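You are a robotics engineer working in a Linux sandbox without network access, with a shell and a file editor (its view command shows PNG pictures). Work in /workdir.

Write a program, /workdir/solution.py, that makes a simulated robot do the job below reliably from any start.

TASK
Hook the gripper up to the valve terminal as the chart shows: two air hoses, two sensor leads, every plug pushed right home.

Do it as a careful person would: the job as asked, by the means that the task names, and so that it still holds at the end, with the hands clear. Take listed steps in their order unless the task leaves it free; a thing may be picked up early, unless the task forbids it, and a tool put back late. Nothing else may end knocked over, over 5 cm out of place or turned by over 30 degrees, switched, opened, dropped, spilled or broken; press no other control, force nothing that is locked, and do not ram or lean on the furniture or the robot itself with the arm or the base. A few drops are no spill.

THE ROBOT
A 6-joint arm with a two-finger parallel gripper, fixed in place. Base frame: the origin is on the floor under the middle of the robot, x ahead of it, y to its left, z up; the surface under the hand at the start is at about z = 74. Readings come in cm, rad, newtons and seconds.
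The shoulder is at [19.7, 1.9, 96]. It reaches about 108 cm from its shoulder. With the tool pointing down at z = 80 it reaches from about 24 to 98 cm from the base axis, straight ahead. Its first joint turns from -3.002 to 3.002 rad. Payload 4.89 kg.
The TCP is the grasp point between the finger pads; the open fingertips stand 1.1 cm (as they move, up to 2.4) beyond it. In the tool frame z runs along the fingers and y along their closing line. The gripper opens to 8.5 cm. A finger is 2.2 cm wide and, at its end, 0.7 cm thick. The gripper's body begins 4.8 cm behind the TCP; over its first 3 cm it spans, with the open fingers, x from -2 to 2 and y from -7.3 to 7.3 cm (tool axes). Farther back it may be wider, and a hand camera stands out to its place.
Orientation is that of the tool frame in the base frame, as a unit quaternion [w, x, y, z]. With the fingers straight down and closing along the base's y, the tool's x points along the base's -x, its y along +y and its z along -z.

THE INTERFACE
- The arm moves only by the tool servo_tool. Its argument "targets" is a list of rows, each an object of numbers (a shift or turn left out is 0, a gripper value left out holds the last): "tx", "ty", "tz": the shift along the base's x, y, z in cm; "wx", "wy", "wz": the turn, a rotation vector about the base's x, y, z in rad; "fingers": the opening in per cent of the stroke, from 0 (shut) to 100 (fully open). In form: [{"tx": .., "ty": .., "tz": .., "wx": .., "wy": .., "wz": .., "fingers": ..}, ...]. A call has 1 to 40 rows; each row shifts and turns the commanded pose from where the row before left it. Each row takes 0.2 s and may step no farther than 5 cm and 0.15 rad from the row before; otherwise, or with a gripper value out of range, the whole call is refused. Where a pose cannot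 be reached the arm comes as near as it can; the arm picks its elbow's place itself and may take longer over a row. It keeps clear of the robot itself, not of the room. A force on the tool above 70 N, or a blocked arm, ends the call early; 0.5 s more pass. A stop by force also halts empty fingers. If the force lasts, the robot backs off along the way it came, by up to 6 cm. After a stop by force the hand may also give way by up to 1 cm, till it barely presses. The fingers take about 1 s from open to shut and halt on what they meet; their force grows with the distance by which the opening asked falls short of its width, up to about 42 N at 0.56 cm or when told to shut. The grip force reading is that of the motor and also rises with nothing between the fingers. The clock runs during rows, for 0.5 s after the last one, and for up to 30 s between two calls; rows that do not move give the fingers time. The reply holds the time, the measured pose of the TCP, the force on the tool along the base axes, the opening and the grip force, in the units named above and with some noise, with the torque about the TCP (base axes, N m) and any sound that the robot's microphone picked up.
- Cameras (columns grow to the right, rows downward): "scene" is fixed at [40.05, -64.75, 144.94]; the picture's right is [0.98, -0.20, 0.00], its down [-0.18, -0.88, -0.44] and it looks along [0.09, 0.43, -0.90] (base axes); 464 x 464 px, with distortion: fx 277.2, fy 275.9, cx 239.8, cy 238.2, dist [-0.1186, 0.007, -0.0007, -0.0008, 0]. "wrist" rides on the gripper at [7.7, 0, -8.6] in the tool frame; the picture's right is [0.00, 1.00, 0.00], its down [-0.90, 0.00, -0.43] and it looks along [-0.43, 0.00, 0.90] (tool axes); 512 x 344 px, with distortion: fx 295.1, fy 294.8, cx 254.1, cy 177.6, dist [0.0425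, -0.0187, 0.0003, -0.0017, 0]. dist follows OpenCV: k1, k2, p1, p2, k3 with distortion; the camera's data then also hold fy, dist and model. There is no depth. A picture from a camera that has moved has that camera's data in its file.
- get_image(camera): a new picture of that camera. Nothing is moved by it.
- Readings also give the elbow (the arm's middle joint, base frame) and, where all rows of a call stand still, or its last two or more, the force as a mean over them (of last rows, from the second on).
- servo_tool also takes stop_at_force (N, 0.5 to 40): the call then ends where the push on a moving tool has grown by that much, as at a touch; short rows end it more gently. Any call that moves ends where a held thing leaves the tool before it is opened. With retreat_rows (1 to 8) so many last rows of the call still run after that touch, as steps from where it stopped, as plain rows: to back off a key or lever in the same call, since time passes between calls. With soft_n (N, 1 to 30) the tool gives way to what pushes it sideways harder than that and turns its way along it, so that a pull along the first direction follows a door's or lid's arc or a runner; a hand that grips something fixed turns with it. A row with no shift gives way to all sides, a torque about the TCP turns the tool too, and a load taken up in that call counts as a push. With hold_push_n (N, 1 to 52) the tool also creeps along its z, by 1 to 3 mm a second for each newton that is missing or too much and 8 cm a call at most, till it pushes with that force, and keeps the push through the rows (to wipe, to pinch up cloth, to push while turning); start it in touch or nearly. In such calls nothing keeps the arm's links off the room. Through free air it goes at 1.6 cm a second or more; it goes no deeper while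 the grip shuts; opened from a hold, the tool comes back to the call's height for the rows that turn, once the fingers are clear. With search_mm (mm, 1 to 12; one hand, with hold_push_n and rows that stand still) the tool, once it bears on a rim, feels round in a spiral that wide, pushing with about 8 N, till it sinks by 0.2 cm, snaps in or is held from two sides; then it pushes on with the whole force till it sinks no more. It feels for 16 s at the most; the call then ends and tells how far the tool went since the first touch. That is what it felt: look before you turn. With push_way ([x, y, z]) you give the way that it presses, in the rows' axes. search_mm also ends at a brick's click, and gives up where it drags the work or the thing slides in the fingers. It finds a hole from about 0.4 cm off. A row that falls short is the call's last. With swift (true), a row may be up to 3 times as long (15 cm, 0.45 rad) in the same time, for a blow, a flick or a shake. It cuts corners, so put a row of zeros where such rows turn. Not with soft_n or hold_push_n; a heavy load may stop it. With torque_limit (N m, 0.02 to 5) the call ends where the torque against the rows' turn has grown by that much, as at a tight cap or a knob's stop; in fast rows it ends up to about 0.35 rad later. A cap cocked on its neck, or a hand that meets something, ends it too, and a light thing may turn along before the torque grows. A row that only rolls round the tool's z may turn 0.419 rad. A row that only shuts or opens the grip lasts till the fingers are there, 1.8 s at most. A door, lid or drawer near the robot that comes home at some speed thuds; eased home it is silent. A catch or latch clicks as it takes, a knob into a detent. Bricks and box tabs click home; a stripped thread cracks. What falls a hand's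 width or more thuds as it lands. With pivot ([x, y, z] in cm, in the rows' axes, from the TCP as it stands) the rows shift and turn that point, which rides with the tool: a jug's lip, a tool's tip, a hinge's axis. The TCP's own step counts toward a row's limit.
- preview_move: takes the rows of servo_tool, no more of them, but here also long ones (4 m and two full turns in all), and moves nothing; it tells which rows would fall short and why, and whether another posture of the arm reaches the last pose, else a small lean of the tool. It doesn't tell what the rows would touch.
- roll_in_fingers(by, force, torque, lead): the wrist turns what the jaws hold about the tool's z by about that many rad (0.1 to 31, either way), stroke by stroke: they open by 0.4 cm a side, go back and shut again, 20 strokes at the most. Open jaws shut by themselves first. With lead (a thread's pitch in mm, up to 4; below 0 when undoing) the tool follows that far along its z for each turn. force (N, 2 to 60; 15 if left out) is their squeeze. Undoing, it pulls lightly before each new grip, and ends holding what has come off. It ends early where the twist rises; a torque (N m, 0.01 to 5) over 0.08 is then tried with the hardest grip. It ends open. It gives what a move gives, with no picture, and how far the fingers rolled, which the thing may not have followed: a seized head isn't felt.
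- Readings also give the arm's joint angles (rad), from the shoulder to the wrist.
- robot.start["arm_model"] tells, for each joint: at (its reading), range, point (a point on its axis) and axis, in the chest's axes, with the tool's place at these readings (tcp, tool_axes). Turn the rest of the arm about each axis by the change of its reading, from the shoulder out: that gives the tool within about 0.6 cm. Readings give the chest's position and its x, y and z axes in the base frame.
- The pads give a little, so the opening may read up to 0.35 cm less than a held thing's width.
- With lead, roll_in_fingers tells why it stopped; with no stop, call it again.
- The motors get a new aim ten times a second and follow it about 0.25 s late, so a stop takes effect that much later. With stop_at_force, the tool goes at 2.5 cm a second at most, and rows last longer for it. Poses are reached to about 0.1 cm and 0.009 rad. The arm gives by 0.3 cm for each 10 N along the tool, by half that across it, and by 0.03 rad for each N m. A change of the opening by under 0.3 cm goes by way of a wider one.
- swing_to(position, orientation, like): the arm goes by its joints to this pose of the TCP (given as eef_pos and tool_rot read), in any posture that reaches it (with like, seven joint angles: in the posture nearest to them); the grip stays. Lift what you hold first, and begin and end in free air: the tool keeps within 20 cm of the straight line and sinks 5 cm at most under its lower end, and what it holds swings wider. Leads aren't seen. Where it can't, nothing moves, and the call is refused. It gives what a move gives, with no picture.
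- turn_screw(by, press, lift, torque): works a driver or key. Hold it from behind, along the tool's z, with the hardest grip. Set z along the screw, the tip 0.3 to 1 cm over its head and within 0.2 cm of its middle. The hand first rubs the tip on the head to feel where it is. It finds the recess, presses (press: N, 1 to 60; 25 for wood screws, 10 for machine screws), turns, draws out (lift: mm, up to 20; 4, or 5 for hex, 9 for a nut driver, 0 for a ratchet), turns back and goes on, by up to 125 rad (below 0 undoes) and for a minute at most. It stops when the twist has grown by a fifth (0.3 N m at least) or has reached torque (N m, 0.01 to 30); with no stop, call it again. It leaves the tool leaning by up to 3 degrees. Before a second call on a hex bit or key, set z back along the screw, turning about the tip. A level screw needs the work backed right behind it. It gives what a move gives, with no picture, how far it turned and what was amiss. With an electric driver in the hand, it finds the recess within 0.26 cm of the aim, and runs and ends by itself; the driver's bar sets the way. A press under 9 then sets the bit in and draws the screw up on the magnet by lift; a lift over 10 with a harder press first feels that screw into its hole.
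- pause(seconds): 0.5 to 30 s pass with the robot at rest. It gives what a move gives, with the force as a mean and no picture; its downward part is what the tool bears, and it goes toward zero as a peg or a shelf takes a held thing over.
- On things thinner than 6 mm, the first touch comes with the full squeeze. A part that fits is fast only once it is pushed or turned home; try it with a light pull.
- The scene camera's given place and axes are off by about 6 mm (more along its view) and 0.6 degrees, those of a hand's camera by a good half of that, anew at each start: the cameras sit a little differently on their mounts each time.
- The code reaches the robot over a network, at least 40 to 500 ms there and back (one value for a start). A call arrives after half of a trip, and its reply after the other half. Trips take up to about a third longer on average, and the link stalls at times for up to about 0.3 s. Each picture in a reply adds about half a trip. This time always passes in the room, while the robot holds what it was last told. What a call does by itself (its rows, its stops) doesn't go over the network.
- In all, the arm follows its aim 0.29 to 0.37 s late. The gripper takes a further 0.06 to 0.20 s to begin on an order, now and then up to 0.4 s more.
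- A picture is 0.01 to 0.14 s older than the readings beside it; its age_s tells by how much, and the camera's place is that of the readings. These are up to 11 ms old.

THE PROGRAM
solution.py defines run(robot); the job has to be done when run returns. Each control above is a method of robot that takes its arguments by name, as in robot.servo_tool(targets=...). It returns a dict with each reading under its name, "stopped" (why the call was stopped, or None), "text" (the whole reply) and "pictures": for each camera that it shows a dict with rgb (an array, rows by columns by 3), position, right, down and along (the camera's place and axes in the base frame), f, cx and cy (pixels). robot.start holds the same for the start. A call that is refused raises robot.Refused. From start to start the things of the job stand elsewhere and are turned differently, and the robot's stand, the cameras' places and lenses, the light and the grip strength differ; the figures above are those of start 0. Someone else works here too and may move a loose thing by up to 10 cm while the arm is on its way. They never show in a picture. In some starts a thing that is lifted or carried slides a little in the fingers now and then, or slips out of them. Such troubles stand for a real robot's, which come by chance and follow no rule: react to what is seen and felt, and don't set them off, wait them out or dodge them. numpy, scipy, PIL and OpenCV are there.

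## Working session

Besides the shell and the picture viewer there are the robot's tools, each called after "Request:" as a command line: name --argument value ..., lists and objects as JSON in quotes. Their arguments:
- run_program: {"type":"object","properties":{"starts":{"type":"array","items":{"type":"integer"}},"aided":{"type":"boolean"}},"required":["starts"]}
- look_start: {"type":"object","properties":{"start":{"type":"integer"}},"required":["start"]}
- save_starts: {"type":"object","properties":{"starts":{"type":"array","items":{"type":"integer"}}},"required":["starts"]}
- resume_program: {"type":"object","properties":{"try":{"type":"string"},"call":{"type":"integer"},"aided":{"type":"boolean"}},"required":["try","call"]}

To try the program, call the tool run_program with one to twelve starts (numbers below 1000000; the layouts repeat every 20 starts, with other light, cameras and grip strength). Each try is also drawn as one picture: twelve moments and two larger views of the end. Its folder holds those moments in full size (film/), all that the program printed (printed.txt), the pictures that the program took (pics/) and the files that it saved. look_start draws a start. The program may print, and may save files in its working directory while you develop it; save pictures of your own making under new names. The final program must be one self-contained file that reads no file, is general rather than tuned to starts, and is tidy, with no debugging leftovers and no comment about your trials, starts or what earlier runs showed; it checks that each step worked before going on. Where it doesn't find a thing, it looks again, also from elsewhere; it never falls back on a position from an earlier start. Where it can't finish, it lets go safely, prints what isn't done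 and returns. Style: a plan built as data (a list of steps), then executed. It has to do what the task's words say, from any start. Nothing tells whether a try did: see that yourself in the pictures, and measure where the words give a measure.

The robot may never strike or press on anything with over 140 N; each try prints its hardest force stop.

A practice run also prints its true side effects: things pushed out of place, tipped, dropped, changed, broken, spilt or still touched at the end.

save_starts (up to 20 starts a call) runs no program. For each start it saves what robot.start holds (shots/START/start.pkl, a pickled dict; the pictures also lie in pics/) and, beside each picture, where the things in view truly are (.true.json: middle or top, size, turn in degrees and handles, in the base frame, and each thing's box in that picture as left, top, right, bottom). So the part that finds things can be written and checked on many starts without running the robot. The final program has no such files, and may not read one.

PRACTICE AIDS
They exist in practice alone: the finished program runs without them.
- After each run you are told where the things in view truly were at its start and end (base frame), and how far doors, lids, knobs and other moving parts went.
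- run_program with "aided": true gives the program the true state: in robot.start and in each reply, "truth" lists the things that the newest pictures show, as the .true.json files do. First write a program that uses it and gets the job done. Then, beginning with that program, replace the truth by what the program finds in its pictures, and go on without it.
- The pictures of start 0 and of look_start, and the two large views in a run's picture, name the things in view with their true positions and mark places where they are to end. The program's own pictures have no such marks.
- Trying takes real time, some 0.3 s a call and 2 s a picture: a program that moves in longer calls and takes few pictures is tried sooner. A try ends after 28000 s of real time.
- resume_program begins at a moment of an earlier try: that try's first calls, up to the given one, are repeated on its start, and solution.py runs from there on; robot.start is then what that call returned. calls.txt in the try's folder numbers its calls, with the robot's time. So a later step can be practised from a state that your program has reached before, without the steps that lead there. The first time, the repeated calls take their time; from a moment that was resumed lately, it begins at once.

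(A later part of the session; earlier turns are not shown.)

```bash
cd /workdir; ls; cat dev/build.sh; wc -l src/*.py solution.py; dev/sum.sh '036_*203' 40
```

```text
__pycache__
dev
old
pics
runs
shots
solution.py
src
start0
v
#!/bin/bash
cd /workdir; cat src/*.py > dev/core.py; cat dev/core.py "$@" > solution.py
   123 src/a_head.py
   145 src/b_geom.py
   124 src/c_ports.py
   183 src/d_leads.py
   188 src/e_hand.py
   520 src/f_job.py
  1372 solution.py
  2655 total
== 036_start203: r✓ 
  r(-12,-24)h-60>A#14 tow [-12,-25] rh-60 by [0,6] g1.42
 r✓ bt 
  b(-14,26)h-47>B#36 + [-11,28] h-22 !! close_on 269.1 the fingers met something on their way down
  b(-14,26)h-49>B#41 + [-11,28] h-22 !! close_on 293.7 the fingers met something on their way down
  b(-14,26)h-48>B#46 + [-11,28] h-22 tow [-14,26] bh-48 by [-3,-2] g1.59 ez0.26
 b✓ 
  b(-12,21,z1.0 r1)h73>OPEN#59 tow [-14,15] yh90 CABLE by [4,-7] g0.45/7N
  b(-10,15)h93>OPEN#64 rest [-7,27] h45 LIFT [-10,15] bh273 lean0 roll0 open2.1 by [3,12] !! close_on 480.4 the fingers met something on their way down !! lift_out 480.4 the fingers met something on their way down
  b(-10,15)h93>OPEN#72 tow [-10,8] yh275 CABLE by [-1,-6] g0.42/8N
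  b(-9,9)h80>OPEN#77 tow [-9,10] bh80 by [-4,-24] g1.59
  b(-5,-9)h67>OPEN#82 tow [-8,-16] bh65 CABLE by [-3,-7] g0.42/6N
  b(-4,-22)h-2>OPEN#87 tow [-20,-17] bh-46 CABLE by [-3,3] g0.5/9N
  b(-8,-21)h-5>OPEN#92 tow [-8,-21] bh-5 lean0 roll0 open2.1 by [-2,3] g1.56 ez0.31
 b✓ y✓ 
  y(-12,6,z1.1 r9)h87>S1#113 rest [-12,26] h45 LIFT [-12,6] yh87 by [-0,19] g1.5
  y(-12,25)h77>S1#122 g1.49 stop 934.1 [-2.3,15.75,6.65] w 1.49 F [-0.8,0.6,-0.1] ['the tool went since the first touch: [0.46,-0.44,0.27]'] it sank and bears NOSNAP#129 6.4s [-0.27,0.04,0.39] FIRM False [-0,1,-8] [0.92,0.04,0.08] stop 952.2 [-1.89,15.73,6.54] w 1.44 F [-27,-0.1,5.1] ['heard: snap'] None FIRM True [-2,2,-1] [0.08,0.02,0.23] STRAIGHTENED
 gt 
  g(2,-23)h2>S2#135 + [-6,-29] h18 tow [2,-24] gh2 lean0 roll12 open2.6 by [-8,-0] g1.43
 g✓ g✓
```

```bash
cd /workdir; dev/build.sh; wc solution.py; python3 -m pyflakes solution.py 2>&1 | head; sed -n 1,400p solution.py
```

```text
 1283  7538 63574 solution.py
python3.13: No module named pyflakes
"""Hooks the gripper up to the valve terminal: two air hoses and two sensor leads.

The wrist camera finds the ports and the plugs. Each plug is picked from the table, pushed into
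its port and tried with a light pull; a last look checks that all sit right home. A plug that the
hand cannot get at is first towed or lifted into the open, by its body or by its cable.
Lengths are in cm and angles in degrees; heights count from the table top.
"""

import collections
import functools
import itertools

import cv2
import numpy as np
from scipy import ndimage
from scipy.optimize import least_squares
from scipy.spatial.transform import Rotation

# The chart: each lead's colour and the two ports that it joins.
CHART = {
    "red": ("CLOSE", "A"),
    "blue": ("OPEN", "B"),
    "yellow": ("S1", "IN 1"),
    "green": ("S2", "IN 2"),
}

# Each step is a method of Job with its arguments. The plan ends at the first inspection that is
# passed; a later round sees only to the plugs that are not yet home.
ROUND = [
    ("connect", "red"),
    ("connect", "blue"),
    ("connect", "yellow"),
    ("connect", "green"),
    ("inspect",),
]
PLAN = [("survey",), *ROUND, *ROUND, *ROUND]

# The port faces, each read from left to right.
BLOCKS = {
    "gripper": (("S1", "sensor"), ("S2", "sensor"), ("OPEN", "air"), ("CLOSE", "air")),
    "terminal": (("A", "air"), ("B", "air"), ("IN 1", "sensor"), ("IN 2", "sensor")),
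}
PORT_PITCH = 3.6
PORT_HEIGHT = 4.5

# Hue and saturation of each lead, seen against the grey of the table.
COLOURS = {"red": (3, 1.2), "blue": (-141, 0.8), "yellow": (46, 1.05), "green": (127, 0.7)}

PLUG_LENGTH = 3.0
PLUG_RADIUS = 0.75
PLUG_REST = 0.68
BOOT_LENGTH = 1.0
PIN_LENGTH = 1.3

# What the hand keeps away from, in the bench frame: x from and to, y from and to, top.
FIXTURES = [
    (0.0, 11.0, -18.0, 18.0, 7.8),     # both blocks
    (4.5, 9.5, -21.0, 21.0, 1.5),      # their lugs
    (1.0, 11.0, -17.5, -3.0, 13.0),    # the valves
    (1.5, 11.0, 5.5, 15.0, 20.0),      # the gripper's cylinder and jaws
    (10.0, 60.0, -27.0, 32.0, 45.0),   # the chart
    (15.0, 60.0, -32.0, -17.0, 2.0),   # the supply cable
    (-40.0, 60.0, 49.0, 90.0, 90.0),   # the wall
]

# The open strip of table in front of the blocks, where plugs are towed and laid down.
STRIP_X = (-17.0, -7.0)
STRIP_Y = (-38.0, 38.0)

# The heading beyond which a plug counts as facing away from the blocks.
FACING_AWAY = 110.0

TABLE = 74.0
UP = np.array([0.0, 0.0, 1.0])
FINGERS_DOWN = np.diag([-1.0, 1.0, -1.0])

# The arm: a point on its first joint's axis, and how far its wrist stands beside that axis.
FIRST_JOINT = np.array([6.0, 0.0, 0.0])
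WRIST_OFFSET = 13.8

# The hand: its stroke, its shut fingers' reach beyond the TCP and its camera.
STROKE = 8.5
FINGER_REACH = 2.38
FINGER_HALF_WIDTH = 1.1
FINGER_THICKNESS = 0.7
CAMERA_AT = np.array([7.7, 0.0, -8.6])
CAMERA_LEAN = 25.4
HAND_MARGIN = 0.6

# How a plug is held. At the ports before the gripper's jaws the hand leans more, to clear them.
GRASP_LEAN = 4.0
GRASP_LEAN_AT = {"S2": 12.0, "OPEN": 12.0}
GRASP_BEHIND = 0.4
PLUG_OPENING = 2.6
PLUG_CLOSING = 0.95
CABLE_OPENING = 1.6
CABLE_CLOSING = 0.26

# How a lead is held for towing: the fingers' skew and roll, and how much wider they come down.
# Askew, they turn the lead as they shut.
CABLE_HOLDS = [(0, 0, 0.0), (0, 0, -0.5), (-20, 0, 0.8), (20, 0, 0.8), (-40, 0, 1.8), (40, 0, 1.8)]
BODY_HOLDS = [*CABLE_HOLDS, (0, -12, 0.0), (0, 12, 0.0)]

# Heights of the TCP: to look down from, to pass over everything, to lift a lead over the others,
# and to carry a plug.
LOOK_HEIGHT = 26.0
PASS_HEIGHT = 23.0
LIFT_HEIGHT = 16.0
CARRY_HEIGHT = 10.5

# Forces in N: that tell a touch, that end a careful move, that push a plug home, that push a stiff
# one home, and that try it.
TOUCH_FORCE = 3.0
GUARD_FORCE = 7.0
PUSH_FORCE = 22.0
FIRM_FORCES = (28.0, 35.0)
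PULL_FORCE = 4.0


class Trouble(Exception):
    """A step did not work out."""


# ---------------------------------------------------------------- geometry

def level(heading):
    """The level unit vector of a heading."""
    return np.array([np.cos(np.radians(heading)), np.sin(np.radians(heading)), 0.0])


def heading_of(vector):
    return float(np.degrees(np.arctan2(vector[1], vector[0])))


def wrap(angle):
    return (angle + 180.0) % 360.0 - 180.0


def unit(vectors):
    return vectors / np.maximum(np.linalg.norm(vectors, axis=-1, keepdims=True), 1e-9)


def distance(a, b):
    return float(np.linalg.norm(a - b))


def near(points, spot, radius):
    """The points that lie within a radius of a spot, seen from above."""
    return points[np.linalg.norm((points - spot)[:, :2], axis=1) < radius]


def ramp(values, low, high):
    """0 at `low`, 1 at `high` and level beyond them."""
    return np.clip((values - low) / (high - low), 0.0, 1.0)


def level_axes(heading):
    return np.column_stack([level(heading), level(heading + 90), UP])


def tool_axes(heading, lean, roll=0.0):
    """Fingers down, leaning toward the heading and rolled to its left; the camera behind them."""
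    return Rotation.from_euler("ZXY", [heading, roll, -lean], degrees=True).as_matrix() @ FINGERS_DOWN


def attitude_of(axes):
    heading, roll, pitch = Rotation.from_matrix(axes @ FINGERS_DOWN).as_euler("ZXY", degrees=True)
    return np.array([heading, -pitch, roll])


def aimed_at(point, heading, lean, away):
    """The tool's position that puts a point in the middle of the wrist picture."""
    sight = tool_axes(heading, lean + CAMERA_LEAN)[:, 2]
    return point - away * sight - tool_axes(heading, lean) @ CAMERA_AT


def peak(score):
    """Row and column of a map's maximum, to a fraction of a cell."""
    index = np.unravel_index(np.argmax(score), score.shape)
    place = np.array(index, float)
    for axis, line in enumerate((score[:, index[1]], score[index[0]])):
        i = index[axis]
        if 0 < i < len(line) - 1:
            bend = line[i - 1] - 2 * line[i] + line[i + 1]
            place[axis] += 0.5 * (line[i - 1] - line[i + 1]) / min(bend, -1e-9)
    return place


class Frame:
    """Level axes on the table top, given by their origin and heading in the base frame."""

    def __init__(self, x=0.0, y=0.0, heading=0.0):
        self.origin, self.axes = np.array([x, y, TABLE]), level_axes(heading)

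    def point(self, in_base):
        return (np.asarray(in_base, float) - self.origin) @ self.axes

    def to_base(self, way):
        return self.axes @ way


class View:
    """A picture with its camera; `mount` corrects the camera's given place and axes."""

    def __init__(self, picture, frame, mount=np.zeros(6)):
        self.picture = picture
        self.rgb = picture["rgb"]
        self.hidden = np.zeros(self.rgb.shape[:2], bool)
        given = np.array([picture["right"], picture["down"], picture["along"]], float) @ frame.axes
        self.position = frame.point(picture["position"]) + mount[:3] @ given
        self.axes = Rotation.from_rotvec(mount[3:]).as_matrix() @ given
        self.focal = np.array([picture["f"], picture.get("fy", picture["f"])])
        self.middle = np.array([picture["cx"], picture["cy"]])
        self.dist = np.asarray(picture.get("dist", np.zeros(5)), float)

    def project(self, points):
        """Pixels of points; far outside the picture for those that it cannot show."""
        local = (np.asarray(points) - self.position) @ self.axes.T
        depth = np.maximum(local[..., 2], 1e-3)
        x, y = local[..., 0] / depth, local[..., 1] / depth
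        r2 = x * x + y * y
        k1, k2, p1, p2, k3 = self.dist
        radial = 1 + r2 * (k1 + r2 * (k2 + r2 * k3))
        bent = np.stack([x * radial + 2 * p1 * x * y + p2 * (r2 + 2 * x * x),
                         y * radial + p1 * (r2 + 2 * y * y) + 2 * p2 * x * y], -1)
        return np.where((r2 < 2.2)[..., None], bent * self.focal + self.middle, -1e3)

    def rays(self, pixels):
        if len(pixels) == 0:
            return np.zeros((0, 3))
        matrix = np.array([[self.focal[0], 0, self.middle[0]], [0, self.focal[1], self.middle[1]], [0, 0, 1]])
        flat = cv2.undistortPoints(np.asarray(pixels, float).reshape(-1, 1, 2), matrix, self.dist)[:, 0]
        return unit(np.column_stack([flat, np.ones(len(flat))]) @ self.axes)

    def on_table(self, pixels):
        rays = self.rays(pixels)
        return self.position - rays * (self.position[2] / np.minimum(rays[:, 2], -1e-3))[:, None]

    def sample(self, image, points, outside=0.0):
        """An image's values at an array of points."""
        pixels = self.project(points).astype(np.float32).reshape(-1, points.shape[-2], 2)
        values = cv2.remap(image, pixels, None, cv2.INTER_LINEAR,
                           borderMode=cv2.BORDER_CONSTANT, borderValue=(outside,) * 4)
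        return values.reshape(points.shape[:-1] + image.shape[2:])

    def hides(self, points, spots, radius):
        """Which points fall, in this picture, on balls round the spots."""
        offsets = spots - self.position
        along = unit(points - self.position) @ offsets.T
        return np.any((offsets ** 2).sum(axis=1) - along ** 2 < radius ** 2, axis=1)

    def cover(self):
        """How fully each lead's colour covers each pixel; NaN where the fingers hide it."""
        light = cv2.GaussianBlur(self.rgb.astype(np.float32), (0, 0), 0.5)
        rows, columns = light.shape[:2]
        light /= np.median(light[:2 * rows // 3, columns // 4:-columns // 4], axis=(0, 1)) + 1e-3
        red, green, blue = cv2.split(light)
        u, v = red - 0.5 * (green + blue), 0.866 * (green - blue)
        hue, saturation = np.degrees(np.arctan2(v, u)), np.hypot(u, v) / (light.mean(-1) + 0.15)
        layers = {name: ramp(saturation, 0.2, 0.75 * full) * ramp(np.abs(wrap(hue - own)), 22, 14)
                  for name, (own, full) in COLOURS.items()}
        layers["yellow"] *= ramp(hue, 39.5, 43.0)  # brass is a little redder
        cover = np.dstack(list(layers.values())).astype(np.float32)
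        cover[self.hidden] = np.nan
        return cover


# ------------------------------------------------------------------- ports

class Block:
    """A row of four ports; `heading` points into the face."""

    def __init__(self, name, middle, heading):
        self.name, self.middle, self.heading = name, np.asarray(middle, float), float(heading)
        self.inward, self.left = level(heading), level(heading + 90)
        self.kinds = dict(BLOCKS[name])
        self.ports = {port: self.middle + self.left * PORT_PITCH * (1.5 - i)
                      for i, (port, _) in enumerate(BLOCKS[name])}


def bench_bearing(views):
    """The heading from the base toward the leads' colours in some pictures, or None."""
    bearings = []
    for layer in range(len(COLOURS)):
        places = np.vstack([view.on_table(np.argwhere(view.cover[..., layer] > 0.5)[:, ::-1]) for view in views])
        places = places[(places[:, 0] > 0) & (np.linalg.norm(places, axis=1) < 105)]
        if len(places) >= 10:
            bearings.append(heading_of(np.median(places, axis=0)))
    return (min(bearings) + max(bearings)) / 2 if len(bearings) > 1 else None


def port_pattern(kind, across, up):
    """1 where a port is dark in blue light (its hole and its ring or hexagon), else 0."""
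    radius = np.hypot(across, up)
    if kind == "sensor":
        return ((radius < 0.35) | ((radius > 0.78) & (radius < 1.15))).astype(np.float32)
    hexagon = np.maximum(np.abs(across), 0.5 * np.abs(across) + 0.866 * np.abs(up))
    return ((radius < 0.45) | ((hexagon > 0.68) & (hexagon < 1.0))).astype(np.float32)


def find_blocks(view, heading, cell=0.2):
    """Searches one picture for both rows of ports, on faces turned roughly toward the camera."""
    ahead, left = level(heading), level(heading + 90)
    along, across = np.meshgrid(np.arange(12, 80, cell), np.arange(-48, 48, cell), indexing="ij")
    grid = view.position * [1, 1, 0] + along[..., None] * ahead + across[..., None] * left
    light = np.log(view.rgb.astype(np.float32) + 8)
    darkness, warmth = -light[..., 2], light[..., 0] - light[..., 2]
    spots = [(0.0, 0.0, 4.0)]
    for radius, weight in ((0.58, -0.5), (0.92, 0.5), (1.4, -0.5)):
        spots += [(radius * np.cos(a), radius * np.sin(a), weight) for a in np.arange(8) * np.pi / 4]
    weights = np.array([w for _, _, w in spots])
    weights = unit(weights - weights.mean())
    heights = sorted({round(up, 3) for _, up, _ in spots})
    layers = {h: view.sample(darkness, grid + UP * (PORT_HEIGHT + h), np.nan) for h in heights}
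    brass = sum(view.sample(warmth, grid + UP * (PORT_HEIGHT + h)) for h in (-0.9, 0.9)) / 2

    def shifted(image, turn, by):
        way = level(turn + 90) * by / cell
        matrix = np.float32([[1, 0, way[1]], [0, 1, way[0]]])
        return cv2.warpAffine(image, matrix, image.shape[::-1], flags=cv2.INTER_LINEAR | cv2.WARP_INVERSE_MAP)

    best = {}
    for turn in range(-48, 49, 3):
        samples = np.array([shifted(layers[round(up, 3)], turn, side) for side, up, _ in spots])
        samples -= samples.mean(0)
        match = np.nan_to_num(np.tensordot(weights, samples, 1) / np.sqrt((samples ** 2).sum(0) + 0.05))
        match = cv2.dilate(match.astype(np.float32), np.ones((2, 2)))
        offsets = PORT_PITCH * (1.5 - np.arange(4))
        row = np.array([shifted(match, turn, by) for by in offsets])
        tint = np.array([shifted(brass, turn, by) for by in offsets])
        score = 0.5 * row.mean(0) + 0.5 * row.min(0)
        for name, ports in BLOCKS.items():
            air = np.array([kind == "air" for _, kind in ports])
            typed = np.where(tint[air].min(0) > tint[~air].max(0) + 0.1, score, 0)
            index = np.unravel_index(np.argmax(typed), typed.shape)
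            if typed[index] > best.get(name, (0.4,))[0]:
                best[name] = (typed[index], Block(name, grid[index] + UP * PORT_HEIGHT, heading + turn))
    return {name: block for name, (_, block) in best.items()}


def sight_port(view, block, port, reach, cell=0.04):
    """The pixel of a port's middle if it shows plainly within `reach` of its supposed place."""
    def square(half):
        steps = np.arange(-round(half / cell), round(half / cell) + 1) * cell
        return np.meshgrid(steps, steps)

    middle, kind = block.ports[port], block.kinds[port]
    across, up = square(1.4 + reach)
    patch = view.sample(view.rgb[..., 2].astype(np.float32),
                        middle + across[..., None] * block.left + up[..., None] * UP, np.nan)
    if np.isnan(patch).any():
        return None
    blur = 0.9 * distance(middle, view.position) / view.focal[0] / cell
    pattern = cv2.GaussianBlur(port_pattern(kind, *square(1.4)), (0, 0), blur)
    score = cv2.matchTemplate(-patch, pattern, cv2.TM_CCOEFF_NORMED)
    if score.max() < 0.8:
        return None
    rise, shift = (peak(score) - (len(score) - 1) / 2) * cell
    return view.project(middle + shift * block.left + rise * UP)


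def calibrate(pictures, frame, blocks):
    """Fits the blocks' places and the wrist camera's mounting to the ports in several pictures."""
    names = list(blocks)

    def unpack(x):
        return {name: Block(name, [*x[7 + 3 * i:9 + 3 * i], x[6]], x[9 + 3 * i]) for i, name in enumerate(names)}

    def misfit(x, sightings):
        fitted, views = unpack(x), [View(picture, frame, x[:6]) for picture in pictures]
        errors = [views[i].project(fitted[name].ports[port]) - pixel for i, name, port, pixel in sightings]
        priors = [x[:3] / 0.4, x[3:6] / 0.008, [(x[6] - PORT_HEIGHT) / 0.05]]
        return np.concatenate([np.ravel(errors) / 0.25, *priors])

    x = np.concatenate([np.zeros(6), [PORT_HEIGHT], *[[*b.middle[:2], b.heading] for b in blocks.values()]])
    for reach in (1.2, 0.5):
        sightings = []
        for i, picture in enumerate(pictures):
            view = View(picture, frame, x[:6])
            for name, block in unpack(x).items():
                seen = {port: sight_port(view, block, port, reach) for port in block.ports}
                sightings += [(i, name, port, pixel) for port, pixel in seen.items() if pixel is not None]
        if any(sum(s[1] == name for s in sightings) < 3 for name in names):
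            raise Trouble("the ports do not show plainly")
        x = least_squares(misfit, x, args=(sightings,), loss="soft_l1", x_scale="jac").x
    if np.median(np.abs(misfit(x, sightings))) > 2:
        raise Trouble("the pictures of the ports do not agree")
    return unpack(x), x[:6]



# ------------------------------------------------------------------- leads

class Plug:
    """A plug's body: its middle, the heading of its pin and the angle by which the pin rises."""

    def __init__(self, colour, middle, heading, rise=0.0):
        self.colour, self.middle = colour, np.array(middle, float)
        self.heading, self.rise = float(wrap(heading)), float(rise)
```

```bash
cd /workdir; sed -n 400,790p solution.py
```

```text
        self.heading, self.rise = float(wrap(heading)), float(rise)
        self.way = np.cos(np.radians(rise)) * level(heading) + np.sin(np.radians(rise)) * UP

    def ahead(self, length):
        return self.middle + length * self.way

    def shifted(self, by):
        return Plug(self.colour, self.middle + by, self.heading, self.rise)

    def reversed(self):
        return Plug(self.colour, self.middle, self.heading + 180, -self.rise)

    def settled(self):
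        """The plug flat on the table, if that is how it seems to lie."""
        if self.middle[2] > PLUG_REST + 0.3:
            return self
        return Plug(self.colour, [*self.middle[:2], PLUG_REST], self.heading)

    def bare_ends(self):
        """Points round the pin and the boot, which do not show the lead's colour."""
        pin = PLUG_LENGTH / 2 + np.linspace(0, PIN_LENGTH, 5)
        boot = -PLUG_LENGTH / 2 - np.linspace(0, BOOT_LENGTH, 4)
        aside = 0.6 * level(self.heading + 90)
        return np.array([self.ahead(length) + side * aside for length in (*pin, *boot) for side in (-1, 0, 1)])

    def beyond_outline(self, eye, rays, length=PLUG_LENGTH, radius=PLUG_RADIUS):
        """How far each ray passes outside the body; below zero for rays that meet it."""
        across = np.cross(rays, self.way)
        sine = np.maximum(np.linalg.norm(across, axis=1), 0.3)
        cosine, offset = rays @ self.way, eye - self.middle
        aside = np.abs(across @ offset) / sine
        along = (offset @ self.way - cosine * (rays @ offset)) / sine
        end_face = np.abs(cosine) * np.sqrt(np.maximum(radius ** 2 - aside ** 2, 0.01))
        return np.maximum(aside - radius, np.abs(along) - sine * length / 2 - end_face)

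    def surroundings(self, view, twin):
        """The rays round the body but for those that meet its twin, their cover by its colour, and
        how far no other colour hides it."""
        half = int(3.0 * view.focal[0] / distance(self.middle, view.position))
        steps = np.arange(-half, half + 1, 1 + half // 35)
        pixels = np.rint(view.project(self.middle)).astype(int) + np.dstack(np.meshgrid(steps, steps)).reshape(-1, 2)
        pixels = pixels[np.all((pixels >= 0) & (pixels < view.rgb.shape[1::-1]), axis=1)]
        pixels = pixels[~view.hidden[pixels[:, 1], pixels[:, 0]]]
        if twin:
            pixels = pixels[twin.beyond_outline(view.position, view.rays(pixels)) > 0.1]
        cover = view.cover[pixels[:, 1], pixels[:, 0]]
        own = cover[:, list(COLOURS).index(self.colour)]
        return view.rays(pixels), own, ramp(cover.sum(axis=1) - own, 0.5, 0.1)

    def likeness(self, view, twin=None):
        """Near 1 if a picture shows this body with little of its colour round it; NaN if hidden."""
        rays, own, bare = self.surroundings(view, twin)
        beyond = self.beyond_outline(view.position, rays)
        inside, ring = bare * (beyond < -0.1), (beyond > 0.15) & (beyond < 0.6)
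        if inside.sum() < 0.8 * (view.focal[0] / distance(self.middle, view.position)) ** 2 / 4 or not ring.any():
            return np.nan
        return float(np.average(own, weights=inside) - 1.5 * own[ring].mean())

    def fitted(self, views, twin=None):
        """The pose nearby whose outline agrees best with the pictures."""
        data = [(view.position, *self.surroundings(view, twin)) for view in views]
        first = np.array([*self.middle, self.heading, self.rise, PLUG_LENGTH - 0.15, PLUG_RADIUS])
        leeway = np.array([1.0, 1.0, 0.5, 20.0, 8.0, 0.1, 0.04])

        def misfit(x):
            plug = Plug(self.colour, x[:3], *x[3:5])
            errors = [bare * (ramp(plug.beyond_outline(eye, rays, *x[5:]), 0.16, -0.16) - own)
                      for eye, rays, own, bare in data]
            return np.concatenate([*errors, 0.5 * (x - first) / leeway])

        x = least_squares(misfit, first, loss="soft_l1", f_scale=0.5, x_scale=leeway, max_nfev=25).x
        return Plug(self.colour, x[:3], *x[3:5])


class Scan:
    """The space over a part of the table, filled where several pictures agree on a lead."""

    CELL = np.array([0.2, 0.2, 0.5])
    LOW, HIGH = np.array([-30.0, -22.0, 0.25]), np.array([20.0, 22.0, 8.0])

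    def __init__(self, views, y):
        self.views = views
        self.corner = self.LOW + [0.0, y, 0.0]
        counts = np.ceil((self.HIGH - self.LOW) / self.CELL).astype(int)
        grid = self.corner + np.moveaxis(np.indices(counts), 0, -1) * self.CELL
        covers = np.array([view.sample(view.cover, grid.swapaxes(0, 2), np.nan).swapaxes(0, 2) for view in views])
        seen = np.isfinite(covers).sum(axis=0)
        self.mean = np.where(seen > 1, np.nansum(covers, axis=0) / np.maximum(seen, 1), 0).astype(np.float32)
        self.solid = np.where(seen > 1, np.fmin.reduce(covers), 0)
        self.points = {colour: grid[self.solid[..., i] > 0.2] for i, colour in enumerate(COLOURS)}

    def filled(self, colour, points):
        """How surely a colour fills the space at each point."""
        cells = np.moveaxis((points - self.corner) / self.CELL, -1, 0).copy()
        cells[2] = np.maximum(cells[2], 0)
        return ndimage.map_coordinates(self.solid[..., list(COLOURS).index(colour)], cells, order=1)

    def plugs(self):
        return {colour: self.find_plugs(colour) for colour in COLOURS}

    def find_plugs(self, colour):
        """The plugs of a colour, the plainest first. Two that touch are fitted in turn."""
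        views, guesses, found = self.views, self.thick_places(colour), []

        def known(plug):
            return any(distance(plug.middle, other.middle) < 1.2 for _, other in found)

        trials = [(guess, None) for guess in guesses]
        trials += [pair for pair in itertools.permutations(guesses, 2)
                   if 1.2 < distance(pair[0].middle, pair[1].middle) < 3.5 and pair[0].middle[2] < 2.5]
        for guess, twin in trials:
            if known(guess):
                continue
            plug = guess.fitted(views, twin)
            twin = twin and twin.fitted(views, plug)
            plug = plug.fitted(views, twin)
            likeness = [value for value in (plug.likeness(view, twin) for view in views) if np.isfinite(value)]
            plain = len(likeness) > 1 and min(likeness) > (0.7 if twin else 0.45)
            if plain and plug.middle[2] > 0.2 and not known(plug):
                found.append((np.mean(likeness), max(plug, plug.reversed(), key=self.cable_behind).settled()))
        return [plug for _, plug in sorted(found, key=lambda entry: -entry[0])]

    def thick_places(self, colour):
        """Rough poses where a colour forms a patch of a plug's size."""
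        own = self.mean[..., 1:13, list(COLOURS).index(colour)]
        evidence = own - ramp(self.mean[..., 1:13, :].sum(axis=-1), 1, 0)
        offsets = (np.moveaxis(np.indices((25, 25, 1)), 0, -1)[:, :, 0] - [12, 12, 0]) * self.CELL
        headings, scores = np.arange(0, 180, 15), []
        for heading in headings:
            along, aside, _ = np.moveaxis(np.abs(offsets @ level_axes(heading)), -1, 0)
            beyond = np.maximum(along - PLUG_LENGTH / 2, aside - PLUG_RADIUS)
            inside, ring = np.float32(beyond < -0.1), np.float32((beyond > 0.2) & (beyond < 0.7))
            scores.append(cv2.filter2D(evidence, -1, inside / inside.sum()) - cv2.filter2D(own, -1, ring / ring.sum()))
        score, turn = np.max(scores, axis=0), np.argmax(scores, axis=0)
        cells = np.argwhere((score > 0.15) & (score == ndimage.maximum_filter(score, (9, 9, 7))))
        cells = sorted(map(tuple, cells), key=lambda cell: -score[cell])[:6]
        return [Plug(colour, self.corner + np.add(cell, [0, 0, 1]) * self.CELL, headings[turn[cell]]) for cell in cells]

    def cable_behind(self, plug):
        """How plainly a cable leaves the plug's rear end."""
        lengths = PLUG_LENGTH / 2 + BOOT_LENGTH + np.arange(0.1, 1.4, 0.2)
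        spread = np.array(list(itertools.product([0], (-0.3, 0, 0.3), (-0.5, 0, 0.4)))) @ level_axes(plug.heading).T
        points = np.array([plug.ahead(-length) for length in lengths])[:, None] + spread
        return float(self.filled(plug.colour, points).max(axis=1).mean())

    def trace(self, plug, length=26):
        """Points on the plug's cable, 1 cm apart, from its boot as far as it can be followed."""
        points, heading = [plug.ahead(-PLUG_LENGTH / 2 - BOOT_LENGTH)], plug.heading + 180
        turns, rises = np.arange(-48, 49, 4), np.arange(-0.8, 0.81, 0.2)
        lost = 0
        while len(points) <= length and lost < 3:
            ways = np.array([[level(heading + turn) + rise * UP for rise in rises] for turn in turns])
            probes = points[-1] + ways[..., None, :] * np.array([0.5, 1.0, 1.0, 1.5, 2.0])[:, None]
            filled = self.filled(plug.colour, probes).mean(axis=-1)
            score = filled - (turns[:, None] / 150) ** 2 - 0.1 * np.abs(rises) - 0.05 * (probes[..., 1, 2] < 0.1)
            best = np.unravel_index(np.argmax(score), score.shape)
            lost = lost + 1 if filled[best] < 0.12 else 0
            heading += turns[best[0]]
            points.append(np.maximum(points[-1] + ways[best], [-np.inf, -np.inf, 0.2]))
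        return np.array(points[:len(points) - lost])

    def clutter(self, plug, cable):
        """The points of all leads, but for those that are this plug or this stretch of cable."""
        body = [plug.ahead(length) for length in np.arange(-1.2, 1.3, 0.3)]
        ends = [plug.ahead(length) for length in (-2.4, -2.1, -1.8, 1.8, 2.1, 2.4)]
        line = np.vstack([cable, (cable[1:] + cable[:-1]) / 2])
        others = itertools.chain(*self.plugs.values())
        kept = [other.bare_ends() for other in others if distance(other.middle, plug.middle) > PLUG_RADIUS]
        for colour, points in self.points.items():
            known = [(ends, 0.8)] + [(body, 1.15), (line, 0.7)] * (colour == plug.colour)
            hidden = [[view.hides(points, np.array(spots), radius) for spots, radius in known] for view in self.views]
            kept.append(points[np.any(hidden, axis=1).sum(axis=0) < 2])
        return np.concatenate(kept)


# ---------------------------------------------------------------- the hand

def hand_outline():
    """Points on the nearly shut hand, its camera and the wrist, in the tool frame."""
    behind = (-FINGER_REACH, 0.0, 2.0, 4.5, 8.4)
    half_depth, half_width = (1.1, 1.2, 1.6, 2.0, 2.5), (2.0, 2.8, 4.6, 6.5, 6.5)
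    points = [(x * np.interp(-z, behind, half_depth), y * np.interp(-z, behind, half_width), z)
              for z in np.linspace(FINGER_REACH, -8.4, 10) for x in (-1, 0, 1) for y in np.linspace(-1, 1, 7)]
    points += [6.3 * level(turn) + z * UP for z in (-8.5, -12, -16, -20) for turn in range(0, 360, 20)]
    points += [CAMERA_AT + corner for corner in itertools.product((-2, 2.5), (-4.5, 0, 4.5), (1.0, -4.0))]
    return np.array(points)


HAND = hand_outline()


def clearance(points, boxes):
    """The least distance from any of the points to any of the boxes."""
    points = points.reshape(-1, 1, 3)
    outside = np.stack([np.maximum(boxes[:, 0] - points[..., 0], points[..., 0] - boxes[:, 1]),
                        np.maximum(boxes[:, 2] - points[..., 1], points[..., 1] - boxes[:, 3]),
                        points[..., 2] - boxes[:, 4]], -1)
    return float(np.linalg.norm(np.maximum(outside, 0), axis=-1).min())


class Grasp:
    """A pose of the hand, with the opening that it comes down with and the one that it closes to."""

    def __init__(self, position, attitude, opening=PLUG_OPENING, closing=PLUG_CLOSING):
        self.position, self.attitude, self.opening, self.closing = position, attitude, opening, closing
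        self.heading, self.lean = attitude[:2]
        self.axes = tool_axes(*attitude)

    @classmethod
    def of_plug(cls, plug, port):
        """Across the plug's body, so deep that the fingertips just meet a table under it."""
        lean = GRASP_LEAN_AT.get(port, GRASP_LEAN) + np.clip(plug.rise, -20, 20)
        c, s = np.cos(np.radians(lean)), np.sin(np.radians(lean))
        depth = FINGER_REACH + (FINGER_HALF_WIDTH * abs(s) - PLUG_REST) / c
        return cls(plug.ahead(-GRASP_BEHIND) - depth * tool_axes(plug.heading, lean)[:, 2], (plug.heading, lean))

    @classmethod
    def for_towing(cls, point, attitude, body, wider):
        """Across a plug's body or its cable, as deep as the table allows."""
        opening, closing = (PLUG_OPENING, PLUG_CLOSING) if body else (CABLE_OPENING, CABLE_CLOSING)
        position = point - 0.9 * UP - FINGER_REACH * tool_axes(*attitude)[:, 2]
        grasp = cls(position, attitude, opening + wider, closing)
        return grasp.shifted(max(-grasp.tip_height(), 0) * UP)

    def shifted(self, by):
        return Grasp(self.position + by, self.attitude, self.opening, self.closing)

    def following(self, plug, place):
        """This hold on a lead, down at the table, once the lead's plug has been moved to a place."""
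        turn = place.heading - plug.heading
        position = place.middle + level_axes(turn) @ (self.position - plug.middle)
        grasp = Grasp(position, (self.heading + turn, *self.attitude[1:]), self.opening, self.closing)
        return grasp.shifted(-grasp.tip_height() * UP)

    def tip_height(self):
        """How high the lowest corner of the fingertips stands."""
        corner = np.abs(self.axes[2, :2]) @ [FINGER_HALF_WIDTH, self.opening / 2 + FINGER_THICKNESS]
        return self.position[2] + FINGER_REACH * self.axes[2, 2] - corner

    def room(self, boxes):
        return clearance(self.position + HAND @ self.axes.T, boxes)

    def finger_room(self, clutter):
        """How far the fingers, and the gap between them, stay from these points on the way down."""
        tips = self.position + FINGER_REACH * self.axes[:, 2]
        along, aside, up = ((clutter - tips) @ level_axes(self.heading)).T
        behind = np.clip(up, 0, 3) * np.tan(np.radians(self.lean))
        gaps = np.maximum(np.maximum(along, -along - behind) - FINGER_HALF_WIDTH,
                          np.abs(aside) - self.opening / 2 - FINGER_THICKNESS)
        return float(gaps[up > -0.7].min(initial=np.inf))


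# --------------------------------------------------------------------- arm

def percent_open(opening):
    return float(min(opening / STROKE, 1.0) * 100)


class Arm:
    """Moves the tool by position, heading and lean in a frame, and takes pictures."""

    def __init__(self, robot):
        self.robot = robot
        self.reading = robot.start
        self.mount = np.zeros(6)
        self.snaps = 0
        self.work_in(Frame())

    def work_in(self, frame):
        self.frame = frame
        self.take(self.reading)

    def take(self, reading):
        w, x, y, z = reading["tool_rot"]
        self.reading = reading
        self.position = self.frame.point(reading["eef_pos"])
        self.axes = self.frame.axes.T @ Rotation.from_quat([x, y, z, w]).as_matrix()
        self.opening = reading["grip_width"]
        self.force = np.array(reading["force"]) @ self.frame.axes

    def servo(self, rows, **options):
        """Runs rows; tells whether they were stopped or fell short."""
        self.take(self.robot.servo_tool(targets=rows, **options))
        lines = self.reading["text"].splitlines()
        self.snaps += any(line.startswith("heard") and "snap" in line for line in lines)
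        return bool(self.reading["stopped"]) or any(line.startswith("out of reach") for line in lines)

    def neutral(self, position):
        """The heading at which the last joint stands in the middle of its range."""
        outward = (position - self.frame.point(FIRST_JOINT))[:2]
        return heading_of(outward) - np.degrees(np.arcsin(min(1.0, WRIST_OFFSET / np.linalg.norm(outward))))

    def unwound(self, heading, position):
        neutral = self.neutral(position)
        return neutral + wrap(heading - neutral)

    def reaches(self, grasp):
        radius = np.linalg.norm((grasp.position - self.frame.point(np.zeros(3)))[:2])
        return 28 < radius < 95 and abs(wrap(grasp.heading - self.neutral(grasp.position))) < 150

    def move(self, position, attitude=None, opening=None, step=4.0, force=None):
        """Goes straight to a position and an attitude; tells whether it was stopped on the way."""
        first, change = attitude_of(self.axes), np.zeros(3)
        if attitude is not None:
            change = attitude_of(tool_axes(*attitude)) - first
            change[0] = self.unwound(attitude[0], position) - self.unwound(first[0], self.position)
        count = int(max(distance(position, self.position) / step, np.linalg.norm(change) / 7)) + 1
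        rows, axes = [], self.axes
        for part in np.arange(1, count + 1) / count:
            goal = axes if attitude is None else tool_axes(*(first + part * change))
            values = [*self.frame.to_base((position - self.position) / count),
                      *self.frame.to_base(Rotation.from_matrix(goal @ axes.T).as_rotvec())]
            rows.append(dict(zip(("tx", "ty", "tz", "wx", "wy", "wz"), map(float, values))))
            axes = goal
        if opening is not None:
            rows[0]["fingers"] = percent_open(opening)
        options = {"stop_at_force": force} if force else {}
        for start in range(0, count, 38):
            if self.servo(rows[start:start + 38] + [{}] * (start + 38 >= count), **options):
                return True
        return False

    def shift(self, by, **options):
        return self.move(self.position + by, **options)

    def rise_to(self, height):
        if self.position[2] < height - 0.5:
            self.shift((height - self.position[2]) * UP)

    def grip(self, opening):
        self.servo([{"fingers": percent_open(opening)}])

    def press(self, way, force, rows=10, **options):
        self.servo([{}] * rows, hold_push_n=force, push_way=self.frame.to_base(way).tolist(), **options)

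    def press_into(self, way, spiral_mm):
        """Pushes along a way and feels round for a hole."""
        self.press(way, PUSH_FORCE, rows=3, search_mm=spiral_mm)

    def press_firmly(self, way):
        """Pushes along a way, harder by steps till something snaps, and eases off."""
        snaps = self.snaps
        for force in FIRM_FORCES:
            if self.snaps == snaps:
                self.press(way, force)
        self.press(way, 1.0)

    def mean_force(self):
        """The force on the resting tool."""
        self.take(self.robot.pause(seconds=1.0))
        return self.force

    def look(self):
        """A wrist picture, with the corners marked that the fingers hide."""
        view = View(self.robot.get_image(camera="wrist")["pictures"]["wrist"], self.frame, self.mount)
        reach = np.interp(self.opening, (3.0, STROKE), (FINGER_REACH, 1.1))
        aside = max(self.opening / 2 - 0.3, 0.3)
        tips = np.array([(FINGER_HALF_WIDTH + 0.2, side * aside, reach + 0.3) for side in (-1, 1)])
        (left, row), (right, _) = np.maximum(view.project(self.position + tips @ self.axes.T), 0).astype(int)
        view.hidden[row:, :left] = view.hidden[row:, right:] = True
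        return view


# --------------------------------------------------------------------- job

class Job:
    """The steps of the plan.

    Once the ports are found, all is in the bench frame: its origin lies on the table between
    the two blocks, x points into their port faces and y along them to the left.
    """

    STATIONS = [(0, -27), (0, 27), (-8, 0), (10, -33), (10, 33), (-14, -27), (-14, 27)]

    def __init__(self, robot):
        self.robot = robot
        self.arm = Arm(robot)
        self.homes = {}         # port: where a plug sits when it is right home
        self.seated = set()     # ports with their plug home
        self.laid_down = set()  # ports whose plug was laid down to be taken anew
        self.last_seen = {}     # colour: where a loose plug of it was seen
        self.snags = []         # places where a lead was taken for towing
        self.hauls = collections.Counter()  # port: how often its plug had to be moved first
        self.passed = False     # whether an inspection showed every plug home

    def missing(self, colour):
        return [port for port in CHART[colour] if port not in self.seated]

    # ------------------------------------------------------------ the ports
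```

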